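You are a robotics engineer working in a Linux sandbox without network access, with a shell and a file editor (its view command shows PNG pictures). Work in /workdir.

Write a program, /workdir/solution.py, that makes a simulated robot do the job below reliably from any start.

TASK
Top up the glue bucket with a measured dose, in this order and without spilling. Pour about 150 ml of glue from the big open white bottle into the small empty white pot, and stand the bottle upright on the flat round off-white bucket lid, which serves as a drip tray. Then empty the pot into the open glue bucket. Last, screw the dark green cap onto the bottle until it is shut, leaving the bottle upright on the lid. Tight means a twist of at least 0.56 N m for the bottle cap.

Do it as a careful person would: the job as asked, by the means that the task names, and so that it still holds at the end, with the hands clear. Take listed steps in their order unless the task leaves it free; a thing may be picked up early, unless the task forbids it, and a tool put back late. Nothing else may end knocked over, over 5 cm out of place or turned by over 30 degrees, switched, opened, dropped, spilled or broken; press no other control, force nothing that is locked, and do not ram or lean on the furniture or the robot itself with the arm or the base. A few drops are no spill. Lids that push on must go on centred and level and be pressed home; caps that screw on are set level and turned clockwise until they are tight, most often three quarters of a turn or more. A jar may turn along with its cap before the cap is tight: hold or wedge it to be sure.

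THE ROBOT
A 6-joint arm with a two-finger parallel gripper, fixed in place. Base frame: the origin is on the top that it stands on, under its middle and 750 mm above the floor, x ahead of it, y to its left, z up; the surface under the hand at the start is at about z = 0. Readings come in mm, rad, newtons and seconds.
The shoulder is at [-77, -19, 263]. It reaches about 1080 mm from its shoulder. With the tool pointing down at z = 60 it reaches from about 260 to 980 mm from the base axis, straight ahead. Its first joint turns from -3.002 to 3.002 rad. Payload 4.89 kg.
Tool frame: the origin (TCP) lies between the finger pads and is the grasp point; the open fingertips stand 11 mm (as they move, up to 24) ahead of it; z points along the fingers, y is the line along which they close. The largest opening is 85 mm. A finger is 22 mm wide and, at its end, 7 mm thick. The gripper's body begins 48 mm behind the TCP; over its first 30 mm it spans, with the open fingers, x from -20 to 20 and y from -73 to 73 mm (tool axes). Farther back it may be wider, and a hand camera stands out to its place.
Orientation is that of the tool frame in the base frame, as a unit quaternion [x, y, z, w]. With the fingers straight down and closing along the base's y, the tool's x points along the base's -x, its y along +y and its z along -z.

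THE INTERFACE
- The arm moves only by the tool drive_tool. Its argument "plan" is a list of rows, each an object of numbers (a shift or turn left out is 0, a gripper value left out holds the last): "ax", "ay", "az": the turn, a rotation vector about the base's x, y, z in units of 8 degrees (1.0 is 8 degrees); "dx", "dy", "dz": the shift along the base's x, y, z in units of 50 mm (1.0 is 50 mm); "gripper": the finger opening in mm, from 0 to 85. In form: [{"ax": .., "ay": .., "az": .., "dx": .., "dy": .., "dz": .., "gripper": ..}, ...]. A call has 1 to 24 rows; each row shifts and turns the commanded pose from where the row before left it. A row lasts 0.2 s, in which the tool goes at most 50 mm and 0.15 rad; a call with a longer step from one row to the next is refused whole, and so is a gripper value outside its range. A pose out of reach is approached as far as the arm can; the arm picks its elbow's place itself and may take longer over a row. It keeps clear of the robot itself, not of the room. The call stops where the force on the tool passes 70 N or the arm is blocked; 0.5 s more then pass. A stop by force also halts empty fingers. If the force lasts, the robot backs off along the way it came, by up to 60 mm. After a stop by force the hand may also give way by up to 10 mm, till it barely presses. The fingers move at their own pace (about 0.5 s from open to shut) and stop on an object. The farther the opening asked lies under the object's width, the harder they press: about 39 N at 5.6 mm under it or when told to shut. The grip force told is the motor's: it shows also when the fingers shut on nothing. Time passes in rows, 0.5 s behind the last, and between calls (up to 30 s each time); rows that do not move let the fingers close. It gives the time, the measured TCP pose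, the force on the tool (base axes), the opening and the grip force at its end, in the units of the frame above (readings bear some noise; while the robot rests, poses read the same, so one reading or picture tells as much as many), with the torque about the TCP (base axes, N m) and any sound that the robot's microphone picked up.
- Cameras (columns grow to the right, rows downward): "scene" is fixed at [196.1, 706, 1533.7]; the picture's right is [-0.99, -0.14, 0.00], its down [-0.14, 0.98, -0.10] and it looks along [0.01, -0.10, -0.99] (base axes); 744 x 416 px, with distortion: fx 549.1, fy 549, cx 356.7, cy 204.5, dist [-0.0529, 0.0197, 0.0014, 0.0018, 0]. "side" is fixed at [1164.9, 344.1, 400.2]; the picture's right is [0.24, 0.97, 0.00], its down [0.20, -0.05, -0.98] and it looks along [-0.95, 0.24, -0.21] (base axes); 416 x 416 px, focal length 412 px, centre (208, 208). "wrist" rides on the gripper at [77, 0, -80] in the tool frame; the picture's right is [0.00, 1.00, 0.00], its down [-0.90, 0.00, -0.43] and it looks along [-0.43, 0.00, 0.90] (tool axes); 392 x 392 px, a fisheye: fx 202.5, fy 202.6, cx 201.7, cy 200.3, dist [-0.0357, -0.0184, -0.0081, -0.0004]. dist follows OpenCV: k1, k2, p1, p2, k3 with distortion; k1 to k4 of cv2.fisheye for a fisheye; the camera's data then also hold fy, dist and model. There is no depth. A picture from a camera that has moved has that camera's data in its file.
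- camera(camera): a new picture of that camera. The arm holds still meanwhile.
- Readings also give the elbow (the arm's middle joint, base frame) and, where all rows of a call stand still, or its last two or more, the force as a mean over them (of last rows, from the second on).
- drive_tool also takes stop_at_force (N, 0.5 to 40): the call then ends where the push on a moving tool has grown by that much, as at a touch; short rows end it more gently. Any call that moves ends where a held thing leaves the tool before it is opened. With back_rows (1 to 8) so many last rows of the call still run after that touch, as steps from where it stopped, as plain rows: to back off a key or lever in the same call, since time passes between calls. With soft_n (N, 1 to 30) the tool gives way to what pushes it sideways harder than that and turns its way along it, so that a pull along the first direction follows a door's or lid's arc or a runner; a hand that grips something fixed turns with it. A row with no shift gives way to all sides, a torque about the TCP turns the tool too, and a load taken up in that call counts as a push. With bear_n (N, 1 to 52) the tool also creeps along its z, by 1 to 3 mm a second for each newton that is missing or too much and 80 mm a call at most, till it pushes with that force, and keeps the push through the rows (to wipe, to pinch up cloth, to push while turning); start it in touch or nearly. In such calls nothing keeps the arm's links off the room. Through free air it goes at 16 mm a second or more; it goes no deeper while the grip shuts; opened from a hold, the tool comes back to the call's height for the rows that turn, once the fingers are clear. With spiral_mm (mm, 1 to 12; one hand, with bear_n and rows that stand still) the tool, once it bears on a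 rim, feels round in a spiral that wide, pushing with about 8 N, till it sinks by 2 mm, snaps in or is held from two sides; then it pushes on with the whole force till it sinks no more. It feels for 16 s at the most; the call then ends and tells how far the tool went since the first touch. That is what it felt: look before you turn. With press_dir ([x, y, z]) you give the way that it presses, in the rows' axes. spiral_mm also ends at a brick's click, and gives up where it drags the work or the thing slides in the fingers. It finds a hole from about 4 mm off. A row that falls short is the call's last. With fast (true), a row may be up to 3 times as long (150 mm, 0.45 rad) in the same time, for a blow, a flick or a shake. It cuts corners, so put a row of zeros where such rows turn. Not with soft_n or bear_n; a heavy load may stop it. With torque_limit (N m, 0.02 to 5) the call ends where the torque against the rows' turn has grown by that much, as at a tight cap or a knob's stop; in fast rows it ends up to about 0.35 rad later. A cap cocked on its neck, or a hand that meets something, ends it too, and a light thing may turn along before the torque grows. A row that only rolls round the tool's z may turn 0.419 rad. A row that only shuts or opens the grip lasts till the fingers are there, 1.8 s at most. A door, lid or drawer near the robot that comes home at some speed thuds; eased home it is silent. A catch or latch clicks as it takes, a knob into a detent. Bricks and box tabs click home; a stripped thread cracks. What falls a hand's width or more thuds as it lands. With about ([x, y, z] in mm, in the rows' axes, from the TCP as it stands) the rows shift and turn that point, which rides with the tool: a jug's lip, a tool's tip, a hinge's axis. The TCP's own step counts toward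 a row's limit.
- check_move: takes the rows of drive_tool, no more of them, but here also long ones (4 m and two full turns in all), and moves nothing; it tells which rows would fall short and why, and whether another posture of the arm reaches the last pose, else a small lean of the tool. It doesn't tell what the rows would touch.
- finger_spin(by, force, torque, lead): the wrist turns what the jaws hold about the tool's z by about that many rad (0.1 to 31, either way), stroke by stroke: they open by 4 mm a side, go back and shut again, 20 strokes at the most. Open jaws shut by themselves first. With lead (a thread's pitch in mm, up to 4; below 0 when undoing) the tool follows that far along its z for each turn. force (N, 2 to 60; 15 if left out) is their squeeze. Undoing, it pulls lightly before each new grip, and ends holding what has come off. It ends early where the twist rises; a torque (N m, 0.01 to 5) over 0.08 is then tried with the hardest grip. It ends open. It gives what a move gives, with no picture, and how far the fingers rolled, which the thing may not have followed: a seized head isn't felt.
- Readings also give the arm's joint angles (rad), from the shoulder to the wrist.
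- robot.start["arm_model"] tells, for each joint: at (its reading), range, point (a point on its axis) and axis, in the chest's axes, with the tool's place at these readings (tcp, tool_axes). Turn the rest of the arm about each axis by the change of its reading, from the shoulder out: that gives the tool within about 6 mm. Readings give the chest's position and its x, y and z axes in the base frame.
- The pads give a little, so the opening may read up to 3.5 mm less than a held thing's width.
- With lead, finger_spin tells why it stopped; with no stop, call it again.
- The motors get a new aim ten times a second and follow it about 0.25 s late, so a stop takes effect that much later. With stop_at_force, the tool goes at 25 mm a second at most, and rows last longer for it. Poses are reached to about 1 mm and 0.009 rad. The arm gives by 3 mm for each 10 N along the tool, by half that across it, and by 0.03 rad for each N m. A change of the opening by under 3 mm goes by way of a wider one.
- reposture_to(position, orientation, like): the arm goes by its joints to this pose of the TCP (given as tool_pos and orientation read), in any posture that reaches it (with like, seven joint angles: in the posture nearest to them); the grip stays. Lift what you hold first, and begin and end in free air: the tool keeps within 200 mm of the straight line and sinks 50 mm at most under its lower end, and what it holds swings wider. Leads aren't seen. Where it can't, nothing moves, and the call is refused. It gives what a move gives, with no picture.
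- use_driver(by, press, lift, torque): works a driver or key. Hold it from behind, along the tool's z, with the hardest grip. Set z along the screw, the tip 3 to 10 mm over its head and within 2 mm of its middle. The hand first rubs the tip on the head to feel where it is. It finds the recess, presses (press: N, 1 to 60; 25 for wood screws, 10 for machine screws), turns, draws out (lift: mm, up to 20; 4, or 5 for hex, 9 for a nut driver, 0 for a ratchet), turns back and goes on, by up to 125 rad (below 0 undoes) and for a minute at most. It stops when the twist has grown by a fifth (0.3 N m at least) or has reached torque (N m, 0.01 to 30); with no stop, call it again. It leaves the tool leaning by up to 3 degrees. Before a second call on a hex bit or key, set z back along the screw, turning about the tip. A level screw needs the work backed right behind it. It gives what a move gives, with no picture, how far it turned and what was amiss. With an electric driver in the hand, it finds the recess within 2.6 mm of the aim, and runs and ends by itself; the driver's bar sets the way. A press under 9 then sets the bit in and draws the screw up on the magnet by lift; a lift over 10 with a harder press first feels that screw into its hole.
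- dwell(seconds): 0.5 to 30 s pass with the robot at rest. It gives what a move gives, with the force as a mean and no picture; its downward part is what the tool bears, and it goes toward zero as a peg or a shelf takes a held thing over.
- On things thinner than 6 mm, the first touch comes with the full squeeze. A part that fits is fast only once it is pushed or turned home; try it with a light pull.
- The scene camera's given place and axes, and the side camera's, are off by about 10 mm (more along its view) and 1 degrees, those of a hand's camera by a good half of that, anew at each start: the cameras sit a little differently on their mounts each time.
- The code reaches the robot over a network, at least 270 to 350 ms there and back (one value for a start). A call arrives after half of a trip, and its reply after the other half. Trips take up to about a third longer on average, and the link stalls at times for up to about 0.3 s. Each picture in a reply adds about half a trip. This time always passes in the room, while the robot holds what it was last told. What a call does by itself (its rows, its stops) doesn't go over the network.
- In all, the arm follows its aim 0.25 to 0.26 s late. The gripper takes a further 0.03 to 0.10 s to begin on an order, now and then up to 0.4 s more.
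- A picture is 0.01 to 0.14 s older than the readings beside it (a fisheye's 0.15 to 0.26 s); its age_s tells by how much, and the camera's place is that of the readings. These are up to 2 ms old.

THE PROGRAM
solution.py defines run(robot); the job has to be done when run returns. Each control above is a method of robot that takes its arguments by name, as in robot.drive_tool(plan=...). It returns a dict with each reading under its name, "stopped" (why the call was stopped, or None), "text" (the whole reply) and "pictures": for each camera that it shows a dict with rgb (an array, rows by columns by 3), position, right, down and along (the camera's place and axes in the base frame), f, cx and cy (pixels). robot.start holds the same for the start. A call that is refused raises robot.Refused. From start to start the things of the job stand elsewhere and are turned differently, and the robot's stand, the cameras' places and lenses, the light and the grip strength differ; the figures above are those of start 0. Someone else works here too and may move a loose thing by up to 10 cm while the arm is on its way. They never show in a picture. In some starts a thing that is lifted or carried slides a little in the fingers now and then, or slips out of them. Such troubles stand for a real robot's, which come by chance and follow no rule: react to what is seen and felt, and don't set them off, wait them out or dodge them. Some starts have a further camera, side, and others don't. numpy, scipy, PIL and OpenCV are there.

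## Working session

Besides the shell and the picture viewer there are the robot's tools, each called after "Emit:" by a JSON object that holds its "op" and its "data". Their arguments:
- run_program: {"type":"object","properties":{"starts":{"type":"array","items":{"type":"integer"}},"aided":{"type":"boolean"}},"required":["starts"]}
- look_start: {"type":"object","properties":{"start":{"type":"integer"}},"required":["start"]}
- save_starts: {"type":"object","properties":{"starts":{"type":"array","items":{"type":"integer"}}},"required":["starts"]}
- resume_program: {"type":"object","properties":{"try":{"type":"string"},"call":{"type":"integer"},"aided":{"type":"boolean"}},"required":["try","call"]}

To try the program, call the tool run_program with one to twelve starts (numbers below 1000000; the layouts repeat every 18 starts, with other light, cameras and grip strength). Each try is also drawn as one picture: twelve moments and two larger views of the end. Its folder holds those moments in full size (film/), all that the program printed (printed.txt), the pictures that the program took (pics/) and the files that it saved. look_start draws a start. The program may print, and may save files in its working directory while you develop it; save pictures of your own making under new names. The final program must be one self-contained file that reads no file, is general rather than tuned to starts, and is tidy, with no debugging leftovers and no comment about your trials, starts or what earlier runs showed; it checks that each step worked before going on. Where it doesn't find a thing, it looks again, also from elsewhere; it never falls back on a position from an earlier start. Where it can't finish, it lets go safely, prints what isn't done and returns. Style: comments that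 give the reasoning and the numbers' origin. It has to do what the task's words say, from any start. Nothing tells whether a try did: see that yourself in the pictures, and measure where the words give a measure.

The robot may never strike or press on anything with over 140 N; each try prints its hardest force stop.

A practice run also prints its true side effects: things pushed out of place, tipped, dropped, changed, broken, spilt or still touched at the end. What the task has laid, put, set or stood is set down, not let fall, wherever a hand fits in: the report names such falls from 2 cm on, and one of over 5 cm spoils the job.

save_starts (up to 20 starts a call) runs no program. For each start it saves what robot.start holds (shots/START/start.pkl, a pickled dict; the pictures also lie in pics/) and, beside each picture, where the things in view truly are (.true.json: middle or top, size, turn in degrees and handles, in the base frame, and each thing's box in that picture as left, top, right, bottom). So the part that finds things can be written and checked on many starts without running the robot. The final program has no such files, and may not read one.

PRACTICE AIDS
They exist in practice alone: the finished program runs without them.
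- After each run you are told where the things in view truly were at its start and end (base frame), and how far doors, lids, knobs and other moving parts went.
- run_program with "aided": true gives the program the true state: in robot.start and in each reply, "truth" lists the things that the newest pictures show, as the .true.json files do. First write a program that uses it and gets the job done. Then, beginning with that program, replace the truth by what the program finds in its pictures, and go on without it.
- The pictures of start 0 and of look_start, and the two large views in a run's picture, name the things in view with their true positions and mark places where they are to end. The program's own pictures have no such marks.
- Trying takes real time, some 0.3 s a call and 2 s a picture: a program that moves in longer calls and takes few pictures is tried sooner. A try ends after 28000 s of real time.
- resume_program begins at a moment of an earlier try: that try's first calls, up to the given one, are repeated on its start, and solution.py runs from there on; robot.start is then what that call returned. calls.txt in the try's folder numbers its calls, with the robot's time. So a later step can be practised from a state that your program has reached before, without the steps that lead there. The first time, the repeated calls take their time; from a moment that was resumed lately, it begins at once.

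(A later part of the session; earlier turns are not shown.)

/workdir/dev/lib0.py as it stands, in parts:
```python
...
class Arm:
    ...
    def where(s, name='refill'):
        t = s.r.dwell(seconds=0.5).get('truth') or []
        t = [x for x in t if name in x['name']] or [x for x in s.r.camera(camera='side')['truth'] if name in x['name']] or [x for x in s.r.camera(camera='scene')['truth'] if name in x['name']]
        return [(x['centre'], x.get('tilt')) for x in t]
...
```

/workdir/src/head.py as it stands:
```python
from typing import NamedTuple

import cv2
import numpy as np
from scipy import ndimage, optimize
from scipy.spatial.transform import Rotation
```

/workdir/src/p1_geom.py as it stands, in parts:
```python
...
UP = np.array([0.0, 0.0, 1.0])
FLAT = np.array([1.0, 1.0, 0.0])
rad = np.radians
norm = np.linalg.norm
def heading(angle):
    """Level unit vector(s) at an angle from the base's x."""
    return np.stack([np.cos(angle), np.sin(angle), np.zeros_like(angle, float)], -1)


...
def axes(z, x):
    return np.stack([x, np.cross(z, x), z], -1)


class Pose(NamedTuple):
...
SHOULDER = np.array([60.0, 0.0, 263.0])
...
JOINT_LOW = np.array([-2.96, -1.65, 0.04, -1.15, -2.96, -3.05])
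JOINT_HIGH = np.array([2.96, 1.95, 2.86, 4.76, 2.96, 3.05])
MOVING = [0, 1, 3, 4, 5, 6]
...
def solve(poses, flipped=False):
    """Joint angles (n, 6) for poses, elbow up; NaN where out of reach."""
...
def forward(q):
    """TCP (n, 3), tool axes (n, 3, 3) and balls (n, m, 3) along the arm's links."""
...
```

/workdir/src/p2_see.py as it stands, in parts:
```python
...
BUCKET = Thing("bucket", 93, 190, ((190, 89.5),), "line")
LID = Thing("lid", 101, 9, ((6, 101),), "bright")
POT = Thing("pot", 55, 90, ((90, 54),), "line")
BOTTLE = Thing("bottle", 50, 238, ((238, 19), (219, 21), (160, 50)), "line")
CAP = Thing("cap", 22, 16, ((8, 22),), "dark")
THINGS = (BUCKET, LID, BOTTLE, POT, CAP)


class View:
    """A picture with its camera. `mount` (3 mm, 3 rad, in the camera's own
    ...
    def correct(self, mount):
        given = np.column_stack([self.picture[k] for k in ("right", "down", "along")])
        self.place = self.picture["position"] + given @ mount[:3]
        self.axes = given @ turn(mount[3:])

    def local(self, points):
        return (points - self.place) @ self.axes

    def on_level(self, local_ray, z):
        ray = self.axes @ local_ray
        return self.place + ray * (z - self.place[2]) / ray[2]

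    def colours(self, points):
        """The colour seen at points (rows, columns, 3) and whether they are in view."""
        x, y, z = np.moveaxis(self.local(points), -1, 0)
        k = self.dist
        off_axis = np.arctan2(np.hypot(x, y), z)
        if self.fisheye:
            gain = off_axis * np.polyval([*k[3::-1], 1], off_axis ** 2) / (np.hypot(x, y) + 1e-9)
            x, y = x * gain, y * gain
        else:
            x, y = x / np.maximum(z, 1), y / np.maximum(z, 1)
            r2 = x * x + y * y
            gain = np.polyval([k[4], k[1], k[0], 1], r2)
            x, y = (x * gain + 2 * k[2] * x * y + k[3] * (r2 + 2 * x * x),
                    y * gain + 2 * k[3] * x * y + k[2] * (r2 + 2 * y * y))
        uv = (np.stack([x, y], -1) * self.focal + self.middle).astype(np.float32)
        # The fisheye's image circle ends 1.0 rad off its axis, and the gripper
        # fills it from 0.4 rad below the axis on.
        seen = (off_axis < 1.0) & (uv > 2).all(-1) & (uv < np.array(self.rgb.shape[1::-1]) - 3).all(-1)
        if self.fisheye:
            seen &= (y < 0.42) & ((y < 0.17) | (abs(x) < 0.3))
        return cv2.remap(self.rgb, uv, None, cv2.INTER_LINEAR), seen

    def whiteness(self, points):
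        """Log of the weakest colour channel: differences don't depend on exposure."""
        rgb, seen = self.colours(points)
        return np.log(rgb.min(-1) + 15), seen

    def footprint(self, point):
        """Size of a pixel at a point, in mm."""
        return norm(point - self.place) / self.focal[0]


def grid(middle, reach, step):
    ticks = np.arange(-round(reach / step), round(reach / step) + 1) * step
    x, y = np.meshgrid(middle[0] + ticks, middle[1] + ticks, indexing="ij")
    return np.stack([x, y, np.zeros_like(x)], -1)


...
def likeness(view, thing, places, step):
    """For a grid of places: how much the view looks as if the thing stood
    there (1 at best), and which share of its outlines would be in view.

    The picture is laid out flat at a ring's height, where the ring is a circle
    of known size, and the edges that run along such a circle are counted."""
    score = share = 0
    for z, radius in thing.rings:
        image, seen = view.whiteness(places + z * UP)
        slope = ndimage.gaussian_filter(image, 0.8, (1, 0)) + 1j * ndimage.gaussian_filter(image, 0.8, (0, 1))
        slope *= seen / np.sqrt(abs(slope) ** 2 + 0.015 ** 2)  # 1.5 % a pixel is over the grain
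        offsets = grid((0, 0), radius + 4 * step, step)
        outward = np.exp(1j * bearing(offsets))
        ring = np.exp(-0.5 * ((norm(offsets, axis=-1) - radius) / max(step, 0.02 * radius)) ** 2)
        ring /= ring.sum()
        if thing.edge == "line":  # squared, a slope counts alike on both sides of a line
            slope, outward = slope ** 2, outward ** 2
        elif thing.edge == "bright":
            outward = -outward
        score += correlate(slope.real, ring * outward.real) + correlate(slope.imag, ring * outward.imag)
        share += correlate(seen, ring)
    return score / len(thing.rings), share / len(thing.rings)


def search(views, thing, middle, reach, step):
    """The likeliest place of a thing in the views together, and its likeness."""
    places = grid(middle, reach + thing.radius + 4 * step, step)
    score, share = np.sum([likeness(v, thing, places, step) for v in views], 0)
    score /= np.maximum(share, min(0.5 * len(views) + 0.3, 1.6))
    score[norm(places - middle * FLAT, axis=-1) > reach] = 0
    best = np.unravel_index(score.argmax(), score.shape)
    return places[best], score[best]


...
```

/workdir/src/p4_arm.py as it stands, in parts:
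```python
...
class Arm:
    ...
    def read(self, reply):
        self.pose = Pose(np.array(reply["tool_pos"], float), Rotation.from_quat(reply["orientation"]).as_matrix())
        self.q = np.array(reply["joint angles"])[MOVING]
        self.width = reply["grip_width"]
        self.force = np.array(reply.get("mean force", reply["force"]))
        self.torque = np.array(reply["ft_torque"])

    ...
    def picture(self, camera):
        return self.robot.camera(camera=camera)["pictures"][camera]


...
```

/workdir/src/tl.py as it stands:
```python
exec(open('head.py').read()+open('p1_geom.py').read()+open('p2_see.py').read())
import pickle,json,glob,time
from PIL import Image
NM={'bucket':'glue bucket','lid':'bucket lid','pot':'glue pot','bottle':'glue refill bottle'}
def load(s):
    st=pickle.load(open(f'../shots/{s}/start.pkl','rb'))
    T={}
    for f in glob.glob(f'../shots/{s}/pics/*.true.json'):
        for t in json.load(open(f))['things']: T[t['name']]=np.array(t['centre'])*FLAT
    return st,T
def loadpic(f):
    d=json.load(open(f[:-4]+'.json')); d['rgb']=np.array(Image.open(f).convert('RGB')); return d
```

View /workdir/pics/m.png

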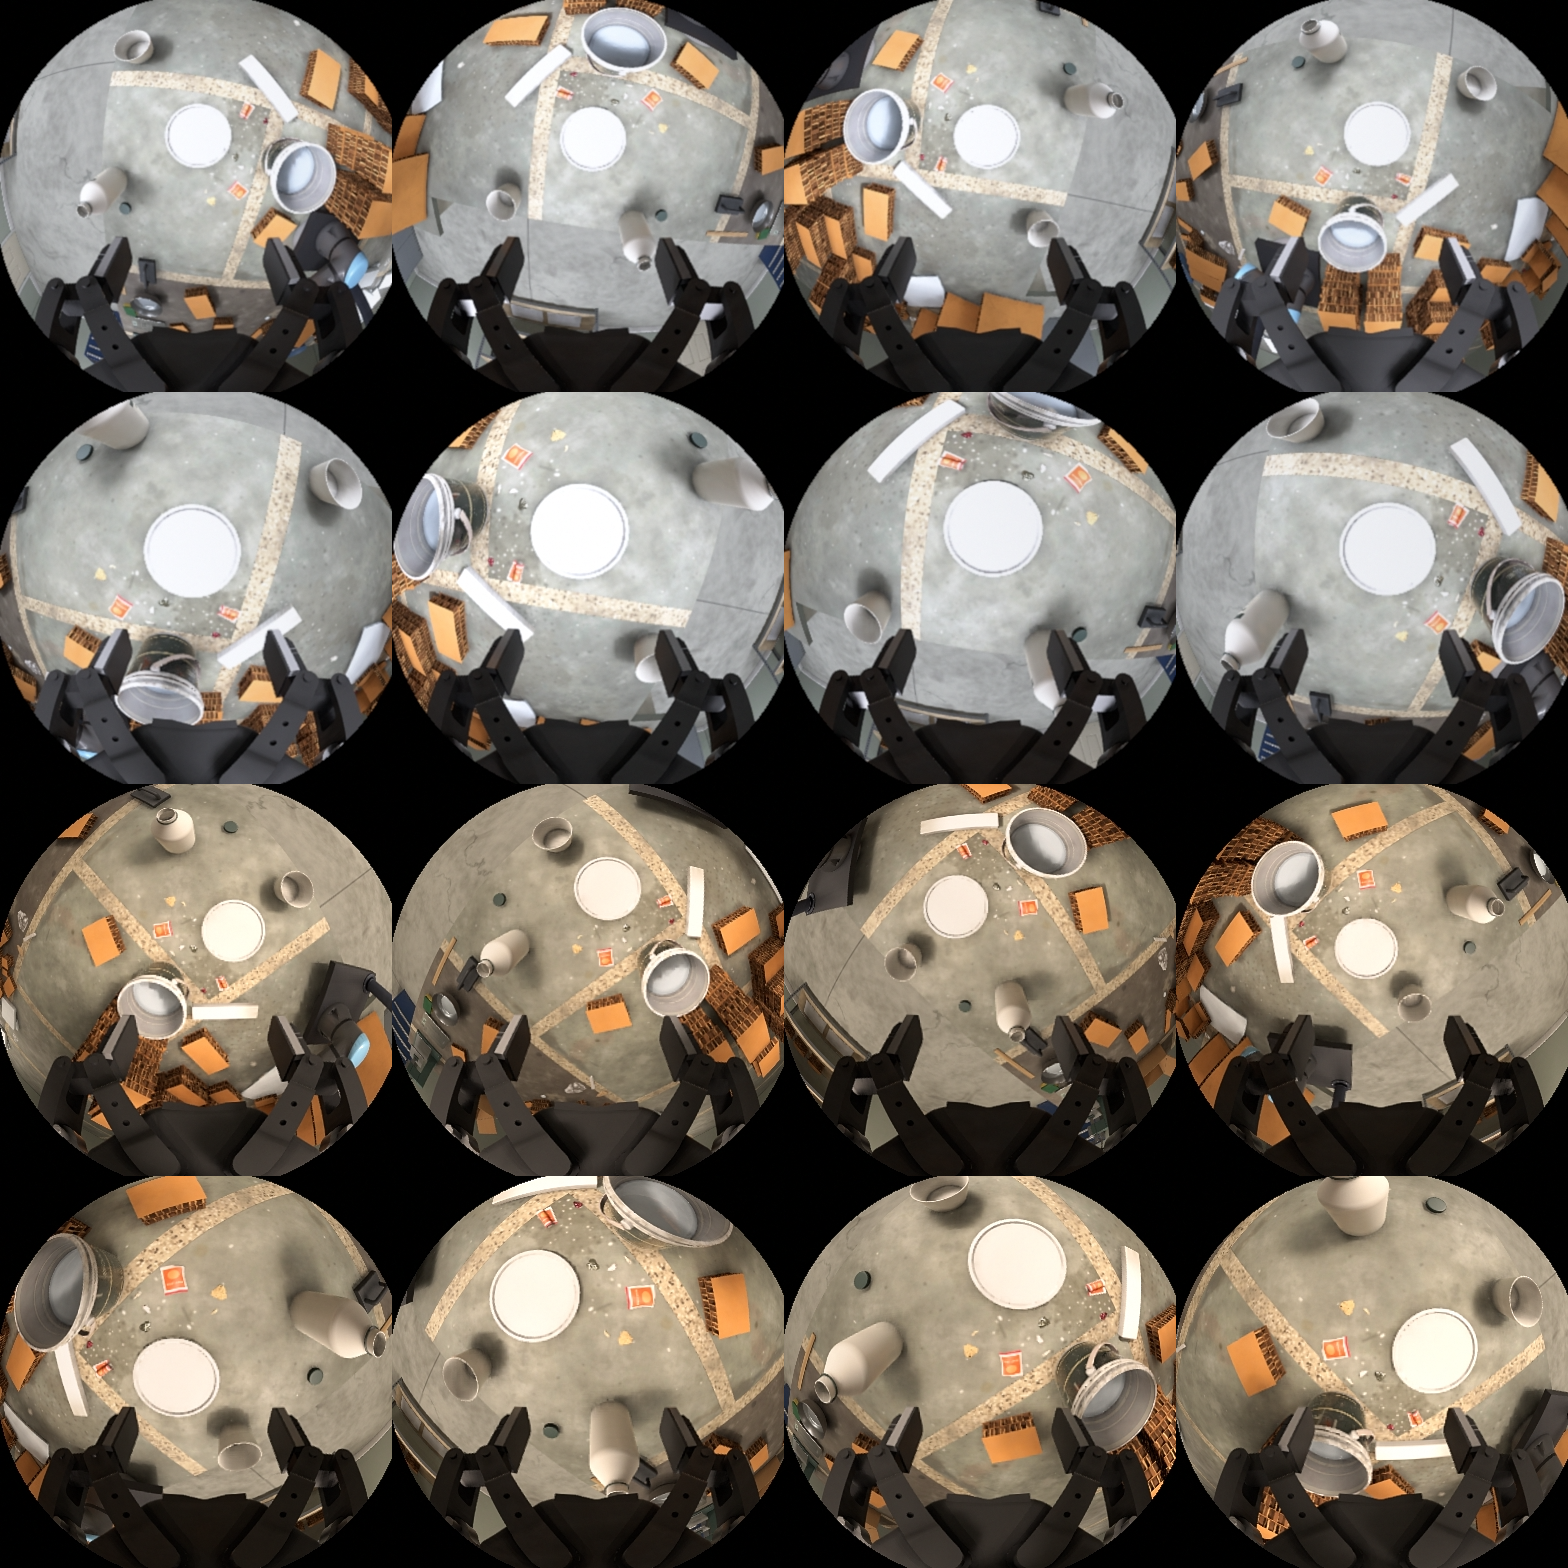

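```bash
cd /workdir/src && python - <<'E'
s=open('p2_see.py').read()
a=s.index('    def colours(self, points):'); b=s.index('    def whiteness')
s=s[:a]+'''    def pixels(self, points):
        """Where points fall in the picture, and whether they are in view."""
        x, y, z = np.moveaxis(self.local(points), -1, 0)
        k = self.dist
        off_axis = np.arctan2(np.hypot(x, y), z)
        if self.fisheye:
            gain = off_axis * np.polyval([*k[3::-1], 1], off_axis ** 2) / (np.hypot(x, y) + 1e-9)
            x, y = x * gain, y * gain
        else:
            x, y = x / np.maximum(z, 1), y / np.maximum(z, 1)
            r2 = x * x + y * y
            gain = np.polyval([k[4], k[1], k[0], 1], r2)
            x, y = (x * gain + 2 * k[2] * x * y + k[3] * (r2 + 2 * x * x),
                    y * gain + 2 * k[3] * x * y + k[2] * (r2 + 2 * y * y))
        uv = np.float32(np.stack([x, y], -1) * self.focal + self.middle)
        # The fisheye's image circle ends 1 rad off its axis. The open fingers
        # reach up to 0.17 rad under the axis, the gripper's body to 0.55 rad.
        seen = (off_axis < 1.0) & (uv > 2).all(-1) & (uv < np.array(self.rgb.shape[1::-1]) - 3).all(-1)
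        if self.fisheye:
            seen &= (y < 0.17) | ((y < 0.55) & (abs(x) < 0.3))
        return uv, seen

    def colours(self, points):
        uv, seen = self.pixels(points)
        return cv2.remap(self.rgb, uv, None, cv2.INTER_LINEAR), seen

'''+s[b:]
a=s.index('def search(')
s=s[:a]+'''def search(views, thing, middle, reach, step, taken=()):
    """The likeliest place of a thing in the views together, and its likeness.
    `taken` lists (thing, place) of others, which it can't stand in."""
    places = grid(middle, reach + thing.radius + 4 * step, step)
    score, share = np.sum([likeness(v, thing, places, step) for v in views], 0)
    score /= np.maximum(share, 0.8 if len(views) == 1 else 1.6)  # a glimpse counts for less
    score[norm(places - middle * FLAT, axis=-1) > reach] = 0
    for other, place in taken:
        score[norm(places - place * FLAT, axis=-1) < other.radius + thing.radius - 15] = 0
    best = np.unravel_index(score.argmax(), score.shape)
    return places[best], score[best]


class Fit(NamedTuple):
    place: np.ndarray
    radius: float
    share: float  # of the whole outline, that lies on the circle


def fit_ring(view, thing, place, lift=0.0):
    """Fit a circle to a thing's sharpest outline, to a fraction of a pixel."""
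    z, radius = thing.rings[0]
    ring = place * FLAT + (z + lift) * UP
    unit = max(view.footprint(ring), 0.015 * radius)
    spokes = heading(np.arange(90) * 2 * np.pi / 90)
    for half in (3.5, 2.0):
        radii = radius + np.arange(-half - 2, half + 2.01, 0.125) * unit
        image, seen = view.whiteness(ring + spokes[:, None] * radii[:, None])
        response = ndimage.gaussian_filter(image, (0.7, 7), (0, 2 if thing.edge == "line" else 1),
                                           mode=("wrap", "nearest"))[:, 16:-16]
        peak = (response if thing.edge == "dark" else -response).argmax(1)
        use = seen.all(1) & (peak > 0) & (peak < response.shape[1] - 1)
        if use.sum() < 25:
            return Fit(ring * FLAT, radius, 0.0)
        excess = radii[16:-16][peak][use] - radius

        def misfit(x):  # shift in x and y, and growth of the radius, which is held back a little
            return np.append(excess - spokes[use, :2] @ x[:2] - x[2], x[2]) / unit

        x = optimize.least_squares(misfit, np.zeros(3), loss="cauchy", f_scale=0.4).x
        ring, radius = ring + np.append(x[:2], 0), radius + x[2]
    return Fit(ring * FLAT, radius, (abs(misfit(x)[:-1]) < 0.6).sum() / len(spokes))
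'''
open('p2_see.py','w').write(s)
E
cat > t3.py <<'E'
exec(open('tl.py').read())
def calibrate(obs, places):
    keys=list(places)
    def res(x):
        out=[x[:6]/[5,5,5,.01,.01,.01], x[6:12]/[12,12,25,.02,.02,.02]]
        for v,th,ray,w in obs:
            v.correct(x[:6] if v.fisheye else x[6:12]); i=12+2*keys.index(th)
            out.append((v.on_level(ray,th.rings[0][0])[:2]-x[i:i+2])/w)
        return np.concatenate(out)
    x=optimize.least_squares(res,np.r_[np.zeros(12),np.concatenate([places[k][:2] for k in keys])],loss='soft_l1',x_scale='jac').x
    for i,k in enumerate(keys): places[k]=np.append(x[12+2*i:14+2*i],0)
    return x[:6],x[6:12],res(x)[12:]
import sys
for s in (0,1,2,4,5,7,9,10,12,13,14,16):
    st,T=load(s); t0=time.time()
    W=[View(loadpic(f)) for f in sorted(glob.glob(f'../runs/028_start{s}/pics/*wrist.png'))[1:]]
    S=View(st['pictures']['scene']); 
    if sys.argv[1]=='4': W=W[:4]
    spot=np.mean([v.place for v in W[:4]],0)
    places={}; obs=[]; out=[]
    for th in (LID,BUCKET,BOTTLE,POT,CAP):
        p,sc=search(W[:4],th,spot,560,3.5,places.items()); places[th]=p; n=[]
        for v in W+[S]:
            p1,s1=search([v],th,p,20 if v.fisheye else 50,2.5)
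            f=fit_ring(v,th,p1)
            if f.share>.6 and s1>.4:
                ring=f.place+th.rings[0][0]*UP
                obs.append((v,th,v.local(ring),.25*v.footprint(ring))); n.append(1)
            else: n.append(0)
        m,ms,r=calibrate(obs,places)
        for v in W: v.correct(m)
        S.correct(ms)
        out.append((th,sc,''.join(map(str,n))))
    print(s,' | '.join('%s %.2f %s %s'%(th.name[:3],sc,n,np.round(places[th]-T[NM[th.name]],1)[:2] if th.name in NM else np.round(places[th][:2],1)) for th,sc,n in out),np.round(m[:3],1),np.round(np.degrees(m[3:]),2),'%.2f %.1fs'%(r.std(),time.time()-t0))
E
python t3.py 4; python t3.py 8
```

```text
0 lid 0.45 11111 [1.3 0.7] | buc 0.79 11111 [-1.7 -0.3] | bot 0.47 11111 [ 2.6 -0.1] | pot 0.75 11111 [-0.4 -1.1] | cap 0.77 00000 [602.  615.4] [-3.3  0.5 -4.3] [0.77 0.06 0.12] 0.49 2.7s
1 lid 0.77 11111 [ 1.  -0.1] | buc 0.80 11111 [-0.  -3.2] | bot 0.37 11011 [-3.1  4.6] | pot 0.64 11111 [3.2 1.6] | cap 0.70 00000 [ 401.1 -381.4] [-0.8  3.5 -1. ] [-0.1   0.01 -0.1 ] 0.54 2.5s
2 lid 0.41 00000 [ 135.8 -456.4] | buc 0.34 00000 [-191.5 -168. ] | bot 0.20 00000 [ 122.6 -545. ] | pot 0.35 11111 [-0.5  0.9] | cap 0.80 11111 [ -0.9 827.6] [5.6 6.7 2. ] [-0.3   0.61  0.35] 0.45 2.2s
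4 lid 0.57 11111 [-1.5  0.4] | buc 0.78 11111 [-0.6 -1.3] | bot 0.45 11111 [-1.8  0.2] | pot 0.73 11111 [-2.2  1.4] | cap 0.80 11111 [ -2.5 828.4] [-5.6 -2.1  1.3] [-1.    0.64  0.29] 0.61 2.6s
5 lid 0.83 11111 [ 1.4 -0.4] | buc 0.83 11111 [-0.5  1.2] | bot 0.49 11111 [ 2.4 -0. ] | pot 0.69 01111 [-2.6 -1.5] | cap 0.86 11111 [  2.5 827.4] [ 0.8  1.7 -3. ] [-0.16 -0.03 -0.05] 0.51 2.5s
7 lid 0.67 11111 [0.  0.6] | buc 0.84 11111 [-2.5  0.2] | bot 0.42 01101 [1.6 1.4] | pot 0.76 11111 [ 0.2 -1.3] | cap 0.85 11111 [  2.6 781. ] [ 2.9  0.3 -5. ] [0.05 0.17 0.06] 0.55 2.3s
9 lid 0.44 11111 [1.1 1.1] | buc 0.81 11111 [ 0.7 -1.4] | bot 0.46 11111 [0.8 1.9] | pot 0.72 11111 [1.1 1.8] | cap 0.78 11111 [5.000e-01 8.304e+02] [ 3.8 -2.5 -3.2] [ 0.16  0.42 -0.13] 0.51 2.0s
10 lid 0.82 11111 [0.5 0.5] | buc 0.78 11111 [ 0.1 -1.6] | bot 0.39 01111 [0.2 0.7] | pot 0.72 10111 [-0.1  0.9] | cap 0.85 11111 [ 50.4 828.2] [-7.9 -0.3  2.1] [0.32 0.59 0.6 ] 0.79 2.1s
12 lid 0.76 11111 [-0.5  0.7] | buc 0.79 11111 [-0.8 -2.5] | bot 0.43 11101 [-0.6  2.5] | pot 0.69 01111 [-0.3  2. ] | cap 0.86 11111 [ 48.4 829.8] [-7.4 -0.6 -1.4] [0.02 0.25 0.18] 0.59 2.5s
13 lid 0.48 11111 [-0.7  0.9] | buc 0.84 11111 [ 0.1 -0.2] | bot 0.41 10111 [-0.5 -0.8] | pot 0.73 11111 [-2.9  0.9] | cap 0.79 11111 [-8.000e-01  8.277e+02] [ 1.3 -4.1 -5.1] [ 0.43 -0.26 -0.53] 0.61 2.6s
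14 lid 0.59 11111 [ 0.7 -0.7] | buc 0.74 10111 [-2.8 -0.5] | bot 0.51 11111 [1.1 0.5] | pot 0.71 01111 [-2.5 -2.5] | cap 0.74 11111 [  1.9 778.9] [-2.2 -0.9  0.3] [-0.49 -0.27 -0.25] 0.45 2.3s
16 lid 0.51 11111 [-0.   0.8] | buc 0.78 11111 [1.7 1. ] | bot 0.49 11111 [-0.8 -0.1] | pot 0.64 11111 [-0.6  1.4] | cap 0.87 11111 [798.3 -27.9] [-1.3  1.8  1.9] [-0.88  0.01 -0.2 ] 0.47 2.1s
0 lid 0.45 111111111 [1.4 0.6] | buc 0.80 111100001 [-2.1 -0.3] | bot 0.46 111100001 [ 3.1 -0.2] | pot 0.74 111111101 [-0.3 -2. ] | cap 0.77 000000000 [602.  615.4] [-2.5 -0.4 -4.3] [ 0.7  -0.05  0.17] 0.73 2.5s
1 lid 0.77 111111111 [-0.4 -0.4] | buc 0.78 111100001 [-0.6  1. ] | bot 0.39 110100101 [0.4 1.6] | pot 0.65 111111011 [ 1.8 -2.1] | cap 0.71 000000000 [ 397.6 -381.4] [-1.2  3.4 -7.3] [-0.28  0.19 -0.58] 0.61 2.7s
2 lid 0.41 000000000 [ 104.8 -692.4] | buc 0.34 000000000 [-201.9 -186.9] | bot 0.20 000000000 [ 122.6 -545. ] | pot 0.35 111110011 [2.2 1.3] | cap 0.80 111101011 [3.000e-01 8.307e+02] [ 5.1  6.6 -0.7] [-0.4   0.49  0.77] 0.67 2.1s
4 lid 0.57 111111111 [-0.6  0.3] | buc 0.82 111100001 [-3.9 -0.5] | bot 0.44 111100011 [2.3 0.4] | pot 0.73 111111111 [-0.5 -2.2] | cap 0.81 111100001 [  2.  832.2] [-4.7 -3.   1.9] [-1.06  0.29  1.05] 0.69 2.6s
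5 lid 0.83 111111111 [2.7 1.1] | buc 0.82 111100001 [-0.7 -1.1] | bot 0.49 111111000 [1.6 0.9] | pot 0.69 011100101 [ 0.6 -1.5] | cap 0.85 111110111 [  2.4 830.1] [ 0.5  2.  -6.3] [-0.2  -0.07  0.14] 0.74 2.3s
7 lid 0.67 111111111 [-0.3  0.7] | buc 0.83 111100001 [-2.6  0.9] | bot 0.42 011000001 [2.2 0.7] | pot 0.74 111110001 [-0.  -1.8] | cap 0.85 111111001 [  3.7 780.8] [ 3.4 -0.4 -3.9] [0.02 0.11 0.09] 0.62 2.2s
9 lid 0.44 111111111 [1.1 0.6] | buc 0.82 111100001 [-0.1 -0.2] | bot 0.45 111101001 [1.6 0.4] | pot 0.73 111111101 [ 0.6 -0. ] | cap 0.77 111101001 [  2.6 830. ] [ 4.4 -3.7 -1.3] [0.11 0.31 0.03] 0.68 2.3s
10 lid 0.82 111111111 [0.3 0.3] | buc 0.82 111101001 [ 0.6 -1.1] | bot 0.39 111000001 [-0.4 -0. ] | pot 0.71 101100001 [-1.4  1. ] | cap 0.85 111100001 [ 50.1 827. ] [-7.6 -0.9  2.8] [0.28 0.63 0.43] 0.79 2.9s
12 lid 0.76 111111111 [0.  0.3] | buc 0.80 111100001 [-2.6 -1.5] | bot 0.43 111000001 [2.  0.5] | pot 0.69 011100101 [-0.3 -2.2] | cap 0.87 111100001 [ 51.4 830.5] [-7.1 -2.1  0.6] [-0.04  0.08  0.57] 0.69 2.9s
13 lid 0.48 111111111 [-0.2  0.6] | buc 0.84 111100001 [-0.5  0.5] | bot 0.41 101100001 [ 1.  -0.8] | pot 0.73 111100001 [-2.3 -0.5] | cap 0.80 111100001 [  0.9 828.6] [ 1.6 -5.1 -4.6] [ 0.37 -0.34 -0.33] 0.66 2.3s
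14 lid 0.59 111111111 [ 1.  -0.4] | buc 0.74 101100001 [-3.2 -1.9] | bot 0.51 111111001 [0.5 1.2] | pot 0.70 011111101 [-1.  -3.3] | cap 0.75 000100000 [573.9 585.4] [-2.8 -0.9 -1.5] [-0.53 -0.28 -0.14] 0.60 2.6s
16 lid 0.51 111111111 [-0.  -0.3] | buc 0.80 111100001 [-0.7  0.5] | bot 0.49 111100111 [-0.1  0.8] | pot 0.64 111111011 [1.8 0.7] | cap 0.86 111110101 [800.9 -27.1] [-2.5  0.6  0.9] [-1.02  0.27 -0.64] 0.83 2.7s
```

```bash
cd /workdir/src && python - <<'E'
s=open('p2_see.py').read()
s=s.replace('''        slope *= seen / np.sqrt(abs(slope) ** 2 + 0.015 ** 2)  # 1.5 % a pixel is over the grain
''','''        slope *= seen / np.hypot(abs(slope), FAINT[thing.edge])
''')
s=s.replace('''THINGS = (BUCKET, LID, BOTTLE, POT, CAP)
''','''THINGS = (LID, BUCKET, BOTTLE, POT, CAP)  # the easiest to see first
# Changes of brightness from pixel to pixel that count as half an edge: just
# over the grain for thin rims, and over a soft shadow's for the cap.
FAINT = {"line": 0.015, "bright": 0.03, "dark": 0.07}
''')
open('p2_see.py','w').write(s)
E
cat > p3_world.py <<'E'
# ------------------------------------------------------------------- world

CELL = 15.0
CLUTTER_TOP = 375.0  # the stacks of card are up to 360 mm high
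FOAM_HEIGHT = 30.0
# Balls round the arm's links, in the order of forward().
LINK_RADII = np.array([60, 60, 65, 60, 45, 45, 45, 60, 60, 60.0])


def arm_balls(q, opening):
    """Middles (n, m, 3) and radii (m) of balls that cover the arm and the hand.
    The hand's follow the gripper's given sizes and the camera's place."""
    p, R, links = forward(q)
    hand = [(0, 0, -95, 44), (0, 0, -140, 44), (0, 0, -190, 46), (77, 0, -92, 30), (45, 0, -115, 28)]
    for side in (-1, 1):
        hand += [(0, side * (opening / 2 + 4), 12 - opening / 8, 12), (0, side * (opening / 2 + 14), -22, 17),
                 (0, side * (opening / 5 + 35), -58, 22)]
    hand = np.array(hand, float)
    middles = p[:, None] + hand[:, :3] @ np.swapaxes(R, 1, 2)
    return np.concatenate([links, middles], 1), np.append(LINK_RADII, hand[:, 3])


class World:
    """Where the job's things stand, and how high the clutter round them is."""

    def __init__(self):
        self.places = {}
        self.mounts = np.zeros((2, 6))  # of the scene camera and of the wrist camera
        self.cells = grid(SHOULDER, 1150, CELL)
        self.levels = np.arange(CELL, CLUTTER_TOP + 1, CELL)
        self.votes = np.zeros((2, len(self.levels)) + self.cells.shape[:2])
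        self.foam = []
        self.set_heights(np.where(norm(self.cells - SHOULDER * FLAT, axis=-1) > 200, CLUTTER_TOP, 0))

    def view(self, picture):
        return View(picture, self.mounts[int(picture.get("model") == "fisheye")])

    def others(self, thing):
        return [(other, place) for other, place in self.places.items() if other is not thing]

    def calibrate(self, sightings):
        """Find the cameras' mounts and the things' places that make all
        sightings (view, thing, ray) agree. Turned round on the wrist, a camera's
        error turns along, which tells it from an error of a place."""
        things = list(dict.fromkeys(thing for _, thing, _ in sightings))
        spread = np.array([[12, 12, 25, 0.02, 0.02, 0.02], [5, 5, 5, 0.01, 0.01, 0.01]])  # as the maker says

        def misfit(x):
            self.mounts = x[:12].reshape(2, 6)
            self.places.update(zip(things, np.pad(x[12:].reshape(-1, 2), ((0, 0), (0, 1)))))
            errors = [(self.mounts / spread).ravel()]
            for view, thing, ray in sightings:
                view.correct(self.mounts[int(view.fisheye)])
                seen = view.on_level(ray, thing.rings[0][0])
                errors.append((seen - self.places[thing])[:2] / (0.25 * view.footprint(seen)))
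            return np.concatenate(errors)

        guess = np.concatenate([self.mounts.ravel()] + [self.places[thing][:2] for thing in things])
        misfit(optimize.least_squares(misfit, guess, loss="soft_l1", x_scale="jac").x)

    def carve(self, view, q):
        """Let a view vote for each block of space on whether it is card, which
        is orange to brown. A block that shows anything else from some side is
        air, unless the arm or one of the things hides it there."""
        middles, radii = arm_balls(q[None], 85)
        balls = list(zip(middles[0], radii + 15))[:len(LINK_RADII) if view.fisheye else None]
        for thing, place in self.places.items():
            balls += [(place + z * UP, thing.radius + 5) for z in np.arange(thing.height - 30, 20, -30)]
        depth = np.full(view.rgb.shape[:2], np.inf, np.float32)
        for middle, radius in sorted(balls, key=lambda ball: -norm(ball[0] - view.place)):
            if view.local(middle)[2] > radius:
                cv2.circle(depth, view.pixels(middle)[0].astype(int).tolist(), int(radius / view.footprint(middle)),
                           float(norm(middle - view.place)), -1)
        rgb = cv2.GaussianBlur(view.rgb, (0, 0), 1.0)
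        red, blue = rgb[..., 0], rgb[..., 2]
        card = (red - blue) / (red + blue + 10) > 0.28  # card has 0.5, the tape on the bench 0.2 at most
        look = np.dstack([card, ~card & (red > 60), depth]).astype(np.float32)
        for level, z in enumerate(self.levels):
            uv, seen = view.pixels(self.cells + z * UP)
            found = cv2.remap(look, uv, None, cv2.INTER_NEAREST)
            seen &= norm(self.cells + z * UP - view.place, axis=-1) < found[..., 2]
            self.votes[:, level] += np.moveaxis(found[..., :2], -1, 0) * seen
        # The foam strip is told by being much whiter than the bench beside it.
        white, seen = view.whiteness(self.cells + FOAM_HEIGHT * UP)
        self.foam.append(np.where(seen, ndimage.white_tophat(white, 6), np.nan))

    def settle(self):
        """Turn the votes into heights."""
        card, air = self.votes
        solid = (card > 0) & (card >= 4 * air)
        heights = (solid * self.levels[:, None, None]).max(0)
        # Flat orange wrappers leave thin spikes: nothing under 45 mm wide is tall.
        heights = np.maximum(ndimage.grey_opening(heights, 3), np.minimum(heights, 10))
        foam = np.ma.masked_invalid(self.foam)
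        foam = (foam.count(0) > 1) & (np.ma.median(foam, 0).filled(0) > 0.25)
        for thing, place in self.places.items():
            foam &= norm(self.cells - place, axis=-1) > thing.radius + 30
        heights = np.maximum(heights, FOAM_HEIGHT * foam)
        # The robot's own foot plate.
        on_plate = (abs(self.cells[..., 0]) < 150) & (abs(self.cells[..., 1]) < 175)
        self.set_heights(np.where(on_plate, 110, heights))

    def set_heights(self, heights):
        self.heights = heights
        levels = np.arange(0, 600, CELL)[:, None, None]
        self.distances = ndimage.distance_transform_edt(levels >= np.where(heights > 20, heights + 1, 0), CELL)

    def cell_of(self, points):
        return np.moveaxis((points - self.cells[0, 0])[..., :2] / CELL, -1, 0)

    def ground(self, radius, thing=None):
        """A function that gives the height of the highest thing under a disc,
        leaving out `thing`."""
        disc = norm(grid((0, 0), radius, CELL), axis=-1) <= radius
        heights = ndimage.grey_dilation(self.heights, footprint=disc)

        def height(points):
            under = ndimage.map_coordinates(heights, self.cell_of(points), order=0, mode="nearest")
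            for other, place in self.others(thing):
                under = np.maximum(under, other.height * (norm((points - place) * FLAT, axis=-1) < radius + other.radius))
            return under

        return height

    def room(self, q, opening, thing=None):
        """For each posture, the gap in mm between the arm and all else but
        `thing`; far below zero where the arm can't take the posture."""
        able = ((q > JOINT_LOW) & (q < JOINT_HIGH)).all(1)
        q = np.nan_to_num(q)
        # A post stands behind the robot. By check_move, the elbow meets it when
        # the shoulder leans back farther than this, for these base angles.
        able &= q[:, 1] > np.interp(q[:, 0], [0.4, 0.5, 0.6, 0.8, 1.0, 1.2, 1.35, 1.45],
                                    [-0.75, -0.46, -0.39, -0.30, -0.27, -0.30, -0.36, -0.75])
        # Keep off the stretched elbow and the straight wrist, where joints race.
        able &= (q[:, 2] > 0.15) & (abs(q[:, 4] - np.pi / 2) < 1.25)
        middles, radii = arm_balls(q, opening)
        gaps = ndimage.map_coordinates(self.distances, [middles[..., 2] / CELL, *self.cell_of(middles)],
                                       order=1, mode="nearest") - CELL / 2
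        for other, place in self.others(thing):
            beside = norm((middles - place) * FLAT, axis=-1) - other.radius
            above = middles[..., 2] - other.height
            gaps = np.minimum(gaps, np.hypot(np.maximum(beside, 0), np.maximum(above, 0)))
        return np.where(able, (gaps - radii).min(1), -1000)
E
cat > t4.py <<'E'
exec(open('tl.py').read()+open('p3_world.py').read())
import sys
ims=[]
for s in (0,1,2,4,5,7,9,10,12,13,14,16):
    st,T=load(s); t0=time.time()
    w=World()
    W=[View(loadpic(f)) for f in sorted(glob.glob(f'../runs/028_start{s}/pics/*wrist.png'))[1:5]]
    S=View(st['pictures']['scene']); S2=View(loadpic(sorted(glob.glob(f'../runs/028_start{s}/pics/*scene.png'))[1]))
    spot=np.mean([v.place for v in W[:4]],0)
    obs=[]; out=[]
    for th in THINGS:
        if th is LID: p=np.median([search([v],th,spot,450,4)[0] for v in W],0); sc=1
        else: p,sc=search(W,th,spot,560,3.5,w.others(th))
        w.places[th]=p; n=[]
        for v in W+[S]:
            p1,s1=search([v],th,p,25 if v.fisheye else 50,2.5)
            f=fit_ring(v,th,p1)
            if f.share>.6 and s1>.35:
                obs.append((v,th,v.local(f.place+th.rings[0][0]*UP))); n.append(1)
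            else: n.append(0)
        w.calibrate(obs)
        for v in W+[S,S2]: v.correct(w.mounts[int(v.fisheye)])
        out.append((th,sc,''.join(map(str,n))))
    places=w.places
    def qof(v):
        R=v.axes@np.array([[0,1,0],[-.9,0,-.43],[-.43,0,.9]]); R=Rotation.from_matrix(R).as_matrix()
        return solve([Pose(v.place-R@[77,0,-80],R)])[0]
    for v in W: w.carve(v,qof(v))
    w.carve(S,np.array(st['joint angles'])[MOVING]); w.carve(S2,qof(W[3])); w.settle()
    print(s,' | '.join('%s %.2f %s %s'%(th.name[:3],sc,n,np.round(places[th]-T[NM[th.name]],1)[:2] if th.name in NM else np.round(places[th][:2],1)) for th,sc,n in out),'%.1fs'%(time.time()-t0))
    pickle.dump(w,open(f'/tmp/w{s}.pkl','wb'))
    im=cv2.applyColorMap(np.uint8(np.sqrt(w.heights/380)*255),cv2.COLORMAP_TURBO)[...,::-1]
    im=cv2.resize(im,None,fx=4,fy=4,interpolation=0)
    for th,p in places.items():
        c=(w.cell_of(p)+.5)*4; cv2.circle(im,(int(c[1]),int(c[0])),int(th.radius/15*4),(255,255,255),1)
    cv2.putText(im,str(s),(5,30),0,1,(255,255,255))
    ims.append(im[160:600,160:620] if s not in (1,16) else im[180:620,80:540])
Image.fromarray(np.vstack([np.hstack(ims[i:i+4]) for i in (0,4,8)])).save('../pics/m.png')
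E
python t4.py
```

```text
0 lid 1.00 11111 [1.3 0.9] | buc 0.79 11111 [-1.7 -0.3] | bot 0.47 11111 [ 2.6 -0.1] | pot 0.75 11111 [-0.4 -1.1] | cap 0.60 11111 [ 52.6 831.1] 3.0s
1 lid 1.00 11111 [ 1.  -0.1] | buc 0.80 11111 [ 0.  -3.3] | bot 0.37 11111 [-3.3  4.5] | pot 0.64 11111 [3.1 1.6] | cap 0.60 11111 [ 545.7 -582.1] 2.9s
2 lid 1.00 11111 [ 0.3 -0.7] | buc 0.74 11111 [ 1.2 -3.6] | bot 0.44 11101 [-1.8  0.5] | pot 0.68 11111 [-0.5  1.3] | cap 0.69 11111 [ -1.4 827.6] 3.2s
4 lid 1.00 11111 [-1.6  0.5] | buc 0.78 11111 [-0.6 -1.5] | bot 0.45 11111 [-1.9  0.4] | pot 0.73 11111 [-2.1  1.5] | cap 0.66 11111 [ -2.7 828.5] 3.2s
5 lid 1.00 11111 [ 1.1 -0.8] | buc 0.83 11111 [-0.5  1.7] | bot 0.49 11110 [ 2.7 -0.3] | pot 0.67 01111 [-3.2 -1.5] | cap 0.72 11111 [  2.5 827. ] 3.1s
7 lid 1.00 11111 [0.  0.6] | buc 0.84 11111 [-2.5 -0.6] | bot 0.42 11101 [1.4 2.6] | pot 0.76 11111 [ 0.8 -0.7] | cap 0.71 11111 [  1.9 781.4] 2.6s
9 lid 1.00 11111 [1.1 1.1] | buc 0.81 11111 [ 0.7 -1.6] | bot 0.46 11111 [0.8 2.2] | pot 0.71 11111 [1.3 2. ] | cap 0.65 11111 [3.000e-01 8.306e+02] 2.5s
10 lid 1.00 11111 [0.5 0.6] | buc 0.78 11111 [ 0.2 -2.1] | bot 0.39 11111 [-0.1  1.6] | pot 0.72 10111 [0.2 1.7] | cap 0.70 11111 [ 49.7 828.7] 2.6s
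12 lid 1.00 11111 [-0.5  0.7] | buc 0.79 11111 [-0.7 -2.6] | bot 0.43 11101 [-0.7  2.6] | pot 0.69 01111 [-0.2  2. ] | cap 0.73 11111 [ 48.3 829.9] 2.9s
13 lid 1.00 11111 [-0.7  0.8] | buc 0.84 11111 [0.2 0.2] | bot 0.41 11111 [-0.3 -1.2] | pot 0.73 11111 [-3.2  0.5] | cap 0.67 11111 [-3.000e-01  8.274e+02] 3.1s
14 lid 1.00 11111 [ 0.7 -0.7] | buc 0.73 10111 [-2.8 -0.5] | bot 0.51 11111 [1.1 0.6] | pot 0.71 01111 [-2.4 -2.5] | cap 0.63 11111 [  1.9 779. ] 3.3s
16 lid 1.00 11111 [-0.1  0.8] | buc 0.78 11111 [1.6 1.2] | bot 0.49 11111 [-0.7 -0.2] | pot 0.64 11111 [-0.6  1.2] | cap 0.70 11111 [798.5 -28.1] 3.2s
```

View /workdir/pics/m.png

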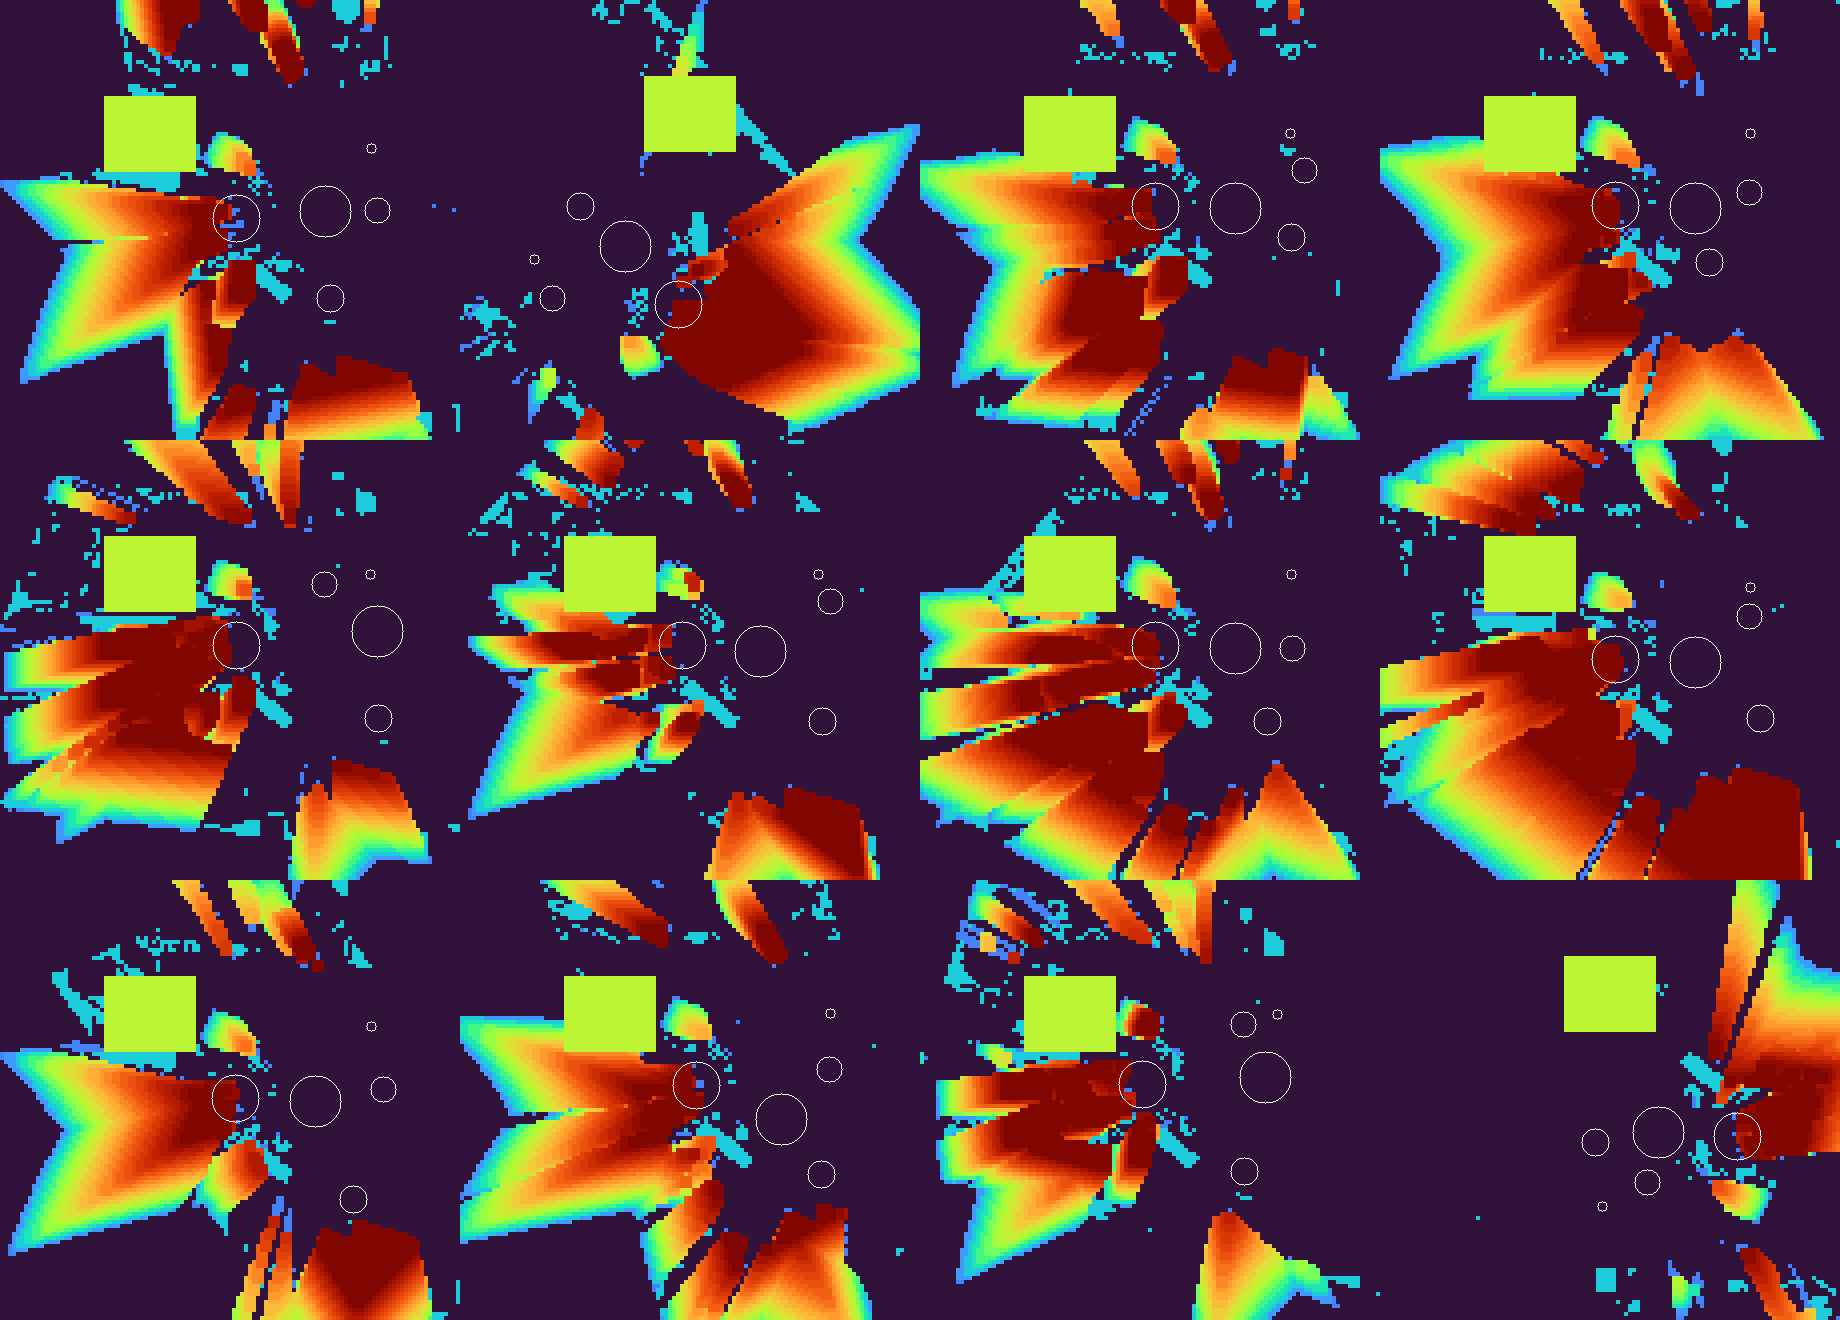

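```bash
cd /workdir/src && python - <<'E'
s=open('p3_world.py').read()
s=s.replace('''        solid = (card > 0) & (card >= 4 * air)
        heights = (solid * self.levels[:, None, None]).max(0)
''','''        solid = card >= 4 * air
        # Card doesn't float: nearly all blocks under a solid one are solid too.
        borne = np.cumsum(~solid, 0) <= self.levels[:, None, None] / CELL / 8
        heights = ((solid & borne & (card > 0)) * self.levels[:, None, None]).max(0)
''')
s=s.replace('''        for thing, place in self.places.items():
            foam &= norm(self.cells - place, axis=-1) > thing.radius + 30
        heights = np.maximum(heights, FOAM_HEIGHT * foam)
''','''        foam = ndimage.binary_opening(foam, np.ones((2, 2)))
        for thing, place in self.places.items():
            away = norm(self.cells - place, axis=-1) - thing.radius
            heights = np.where(away > 10, heights, 0)
            foam &= away > 30
        heights = np.maximum(heights, FOAM_HEIGHT * foam)
''')
open('p3_world.py','w').write(s)
E
python t4.py >/dev/null
```

```text
(no output)
```

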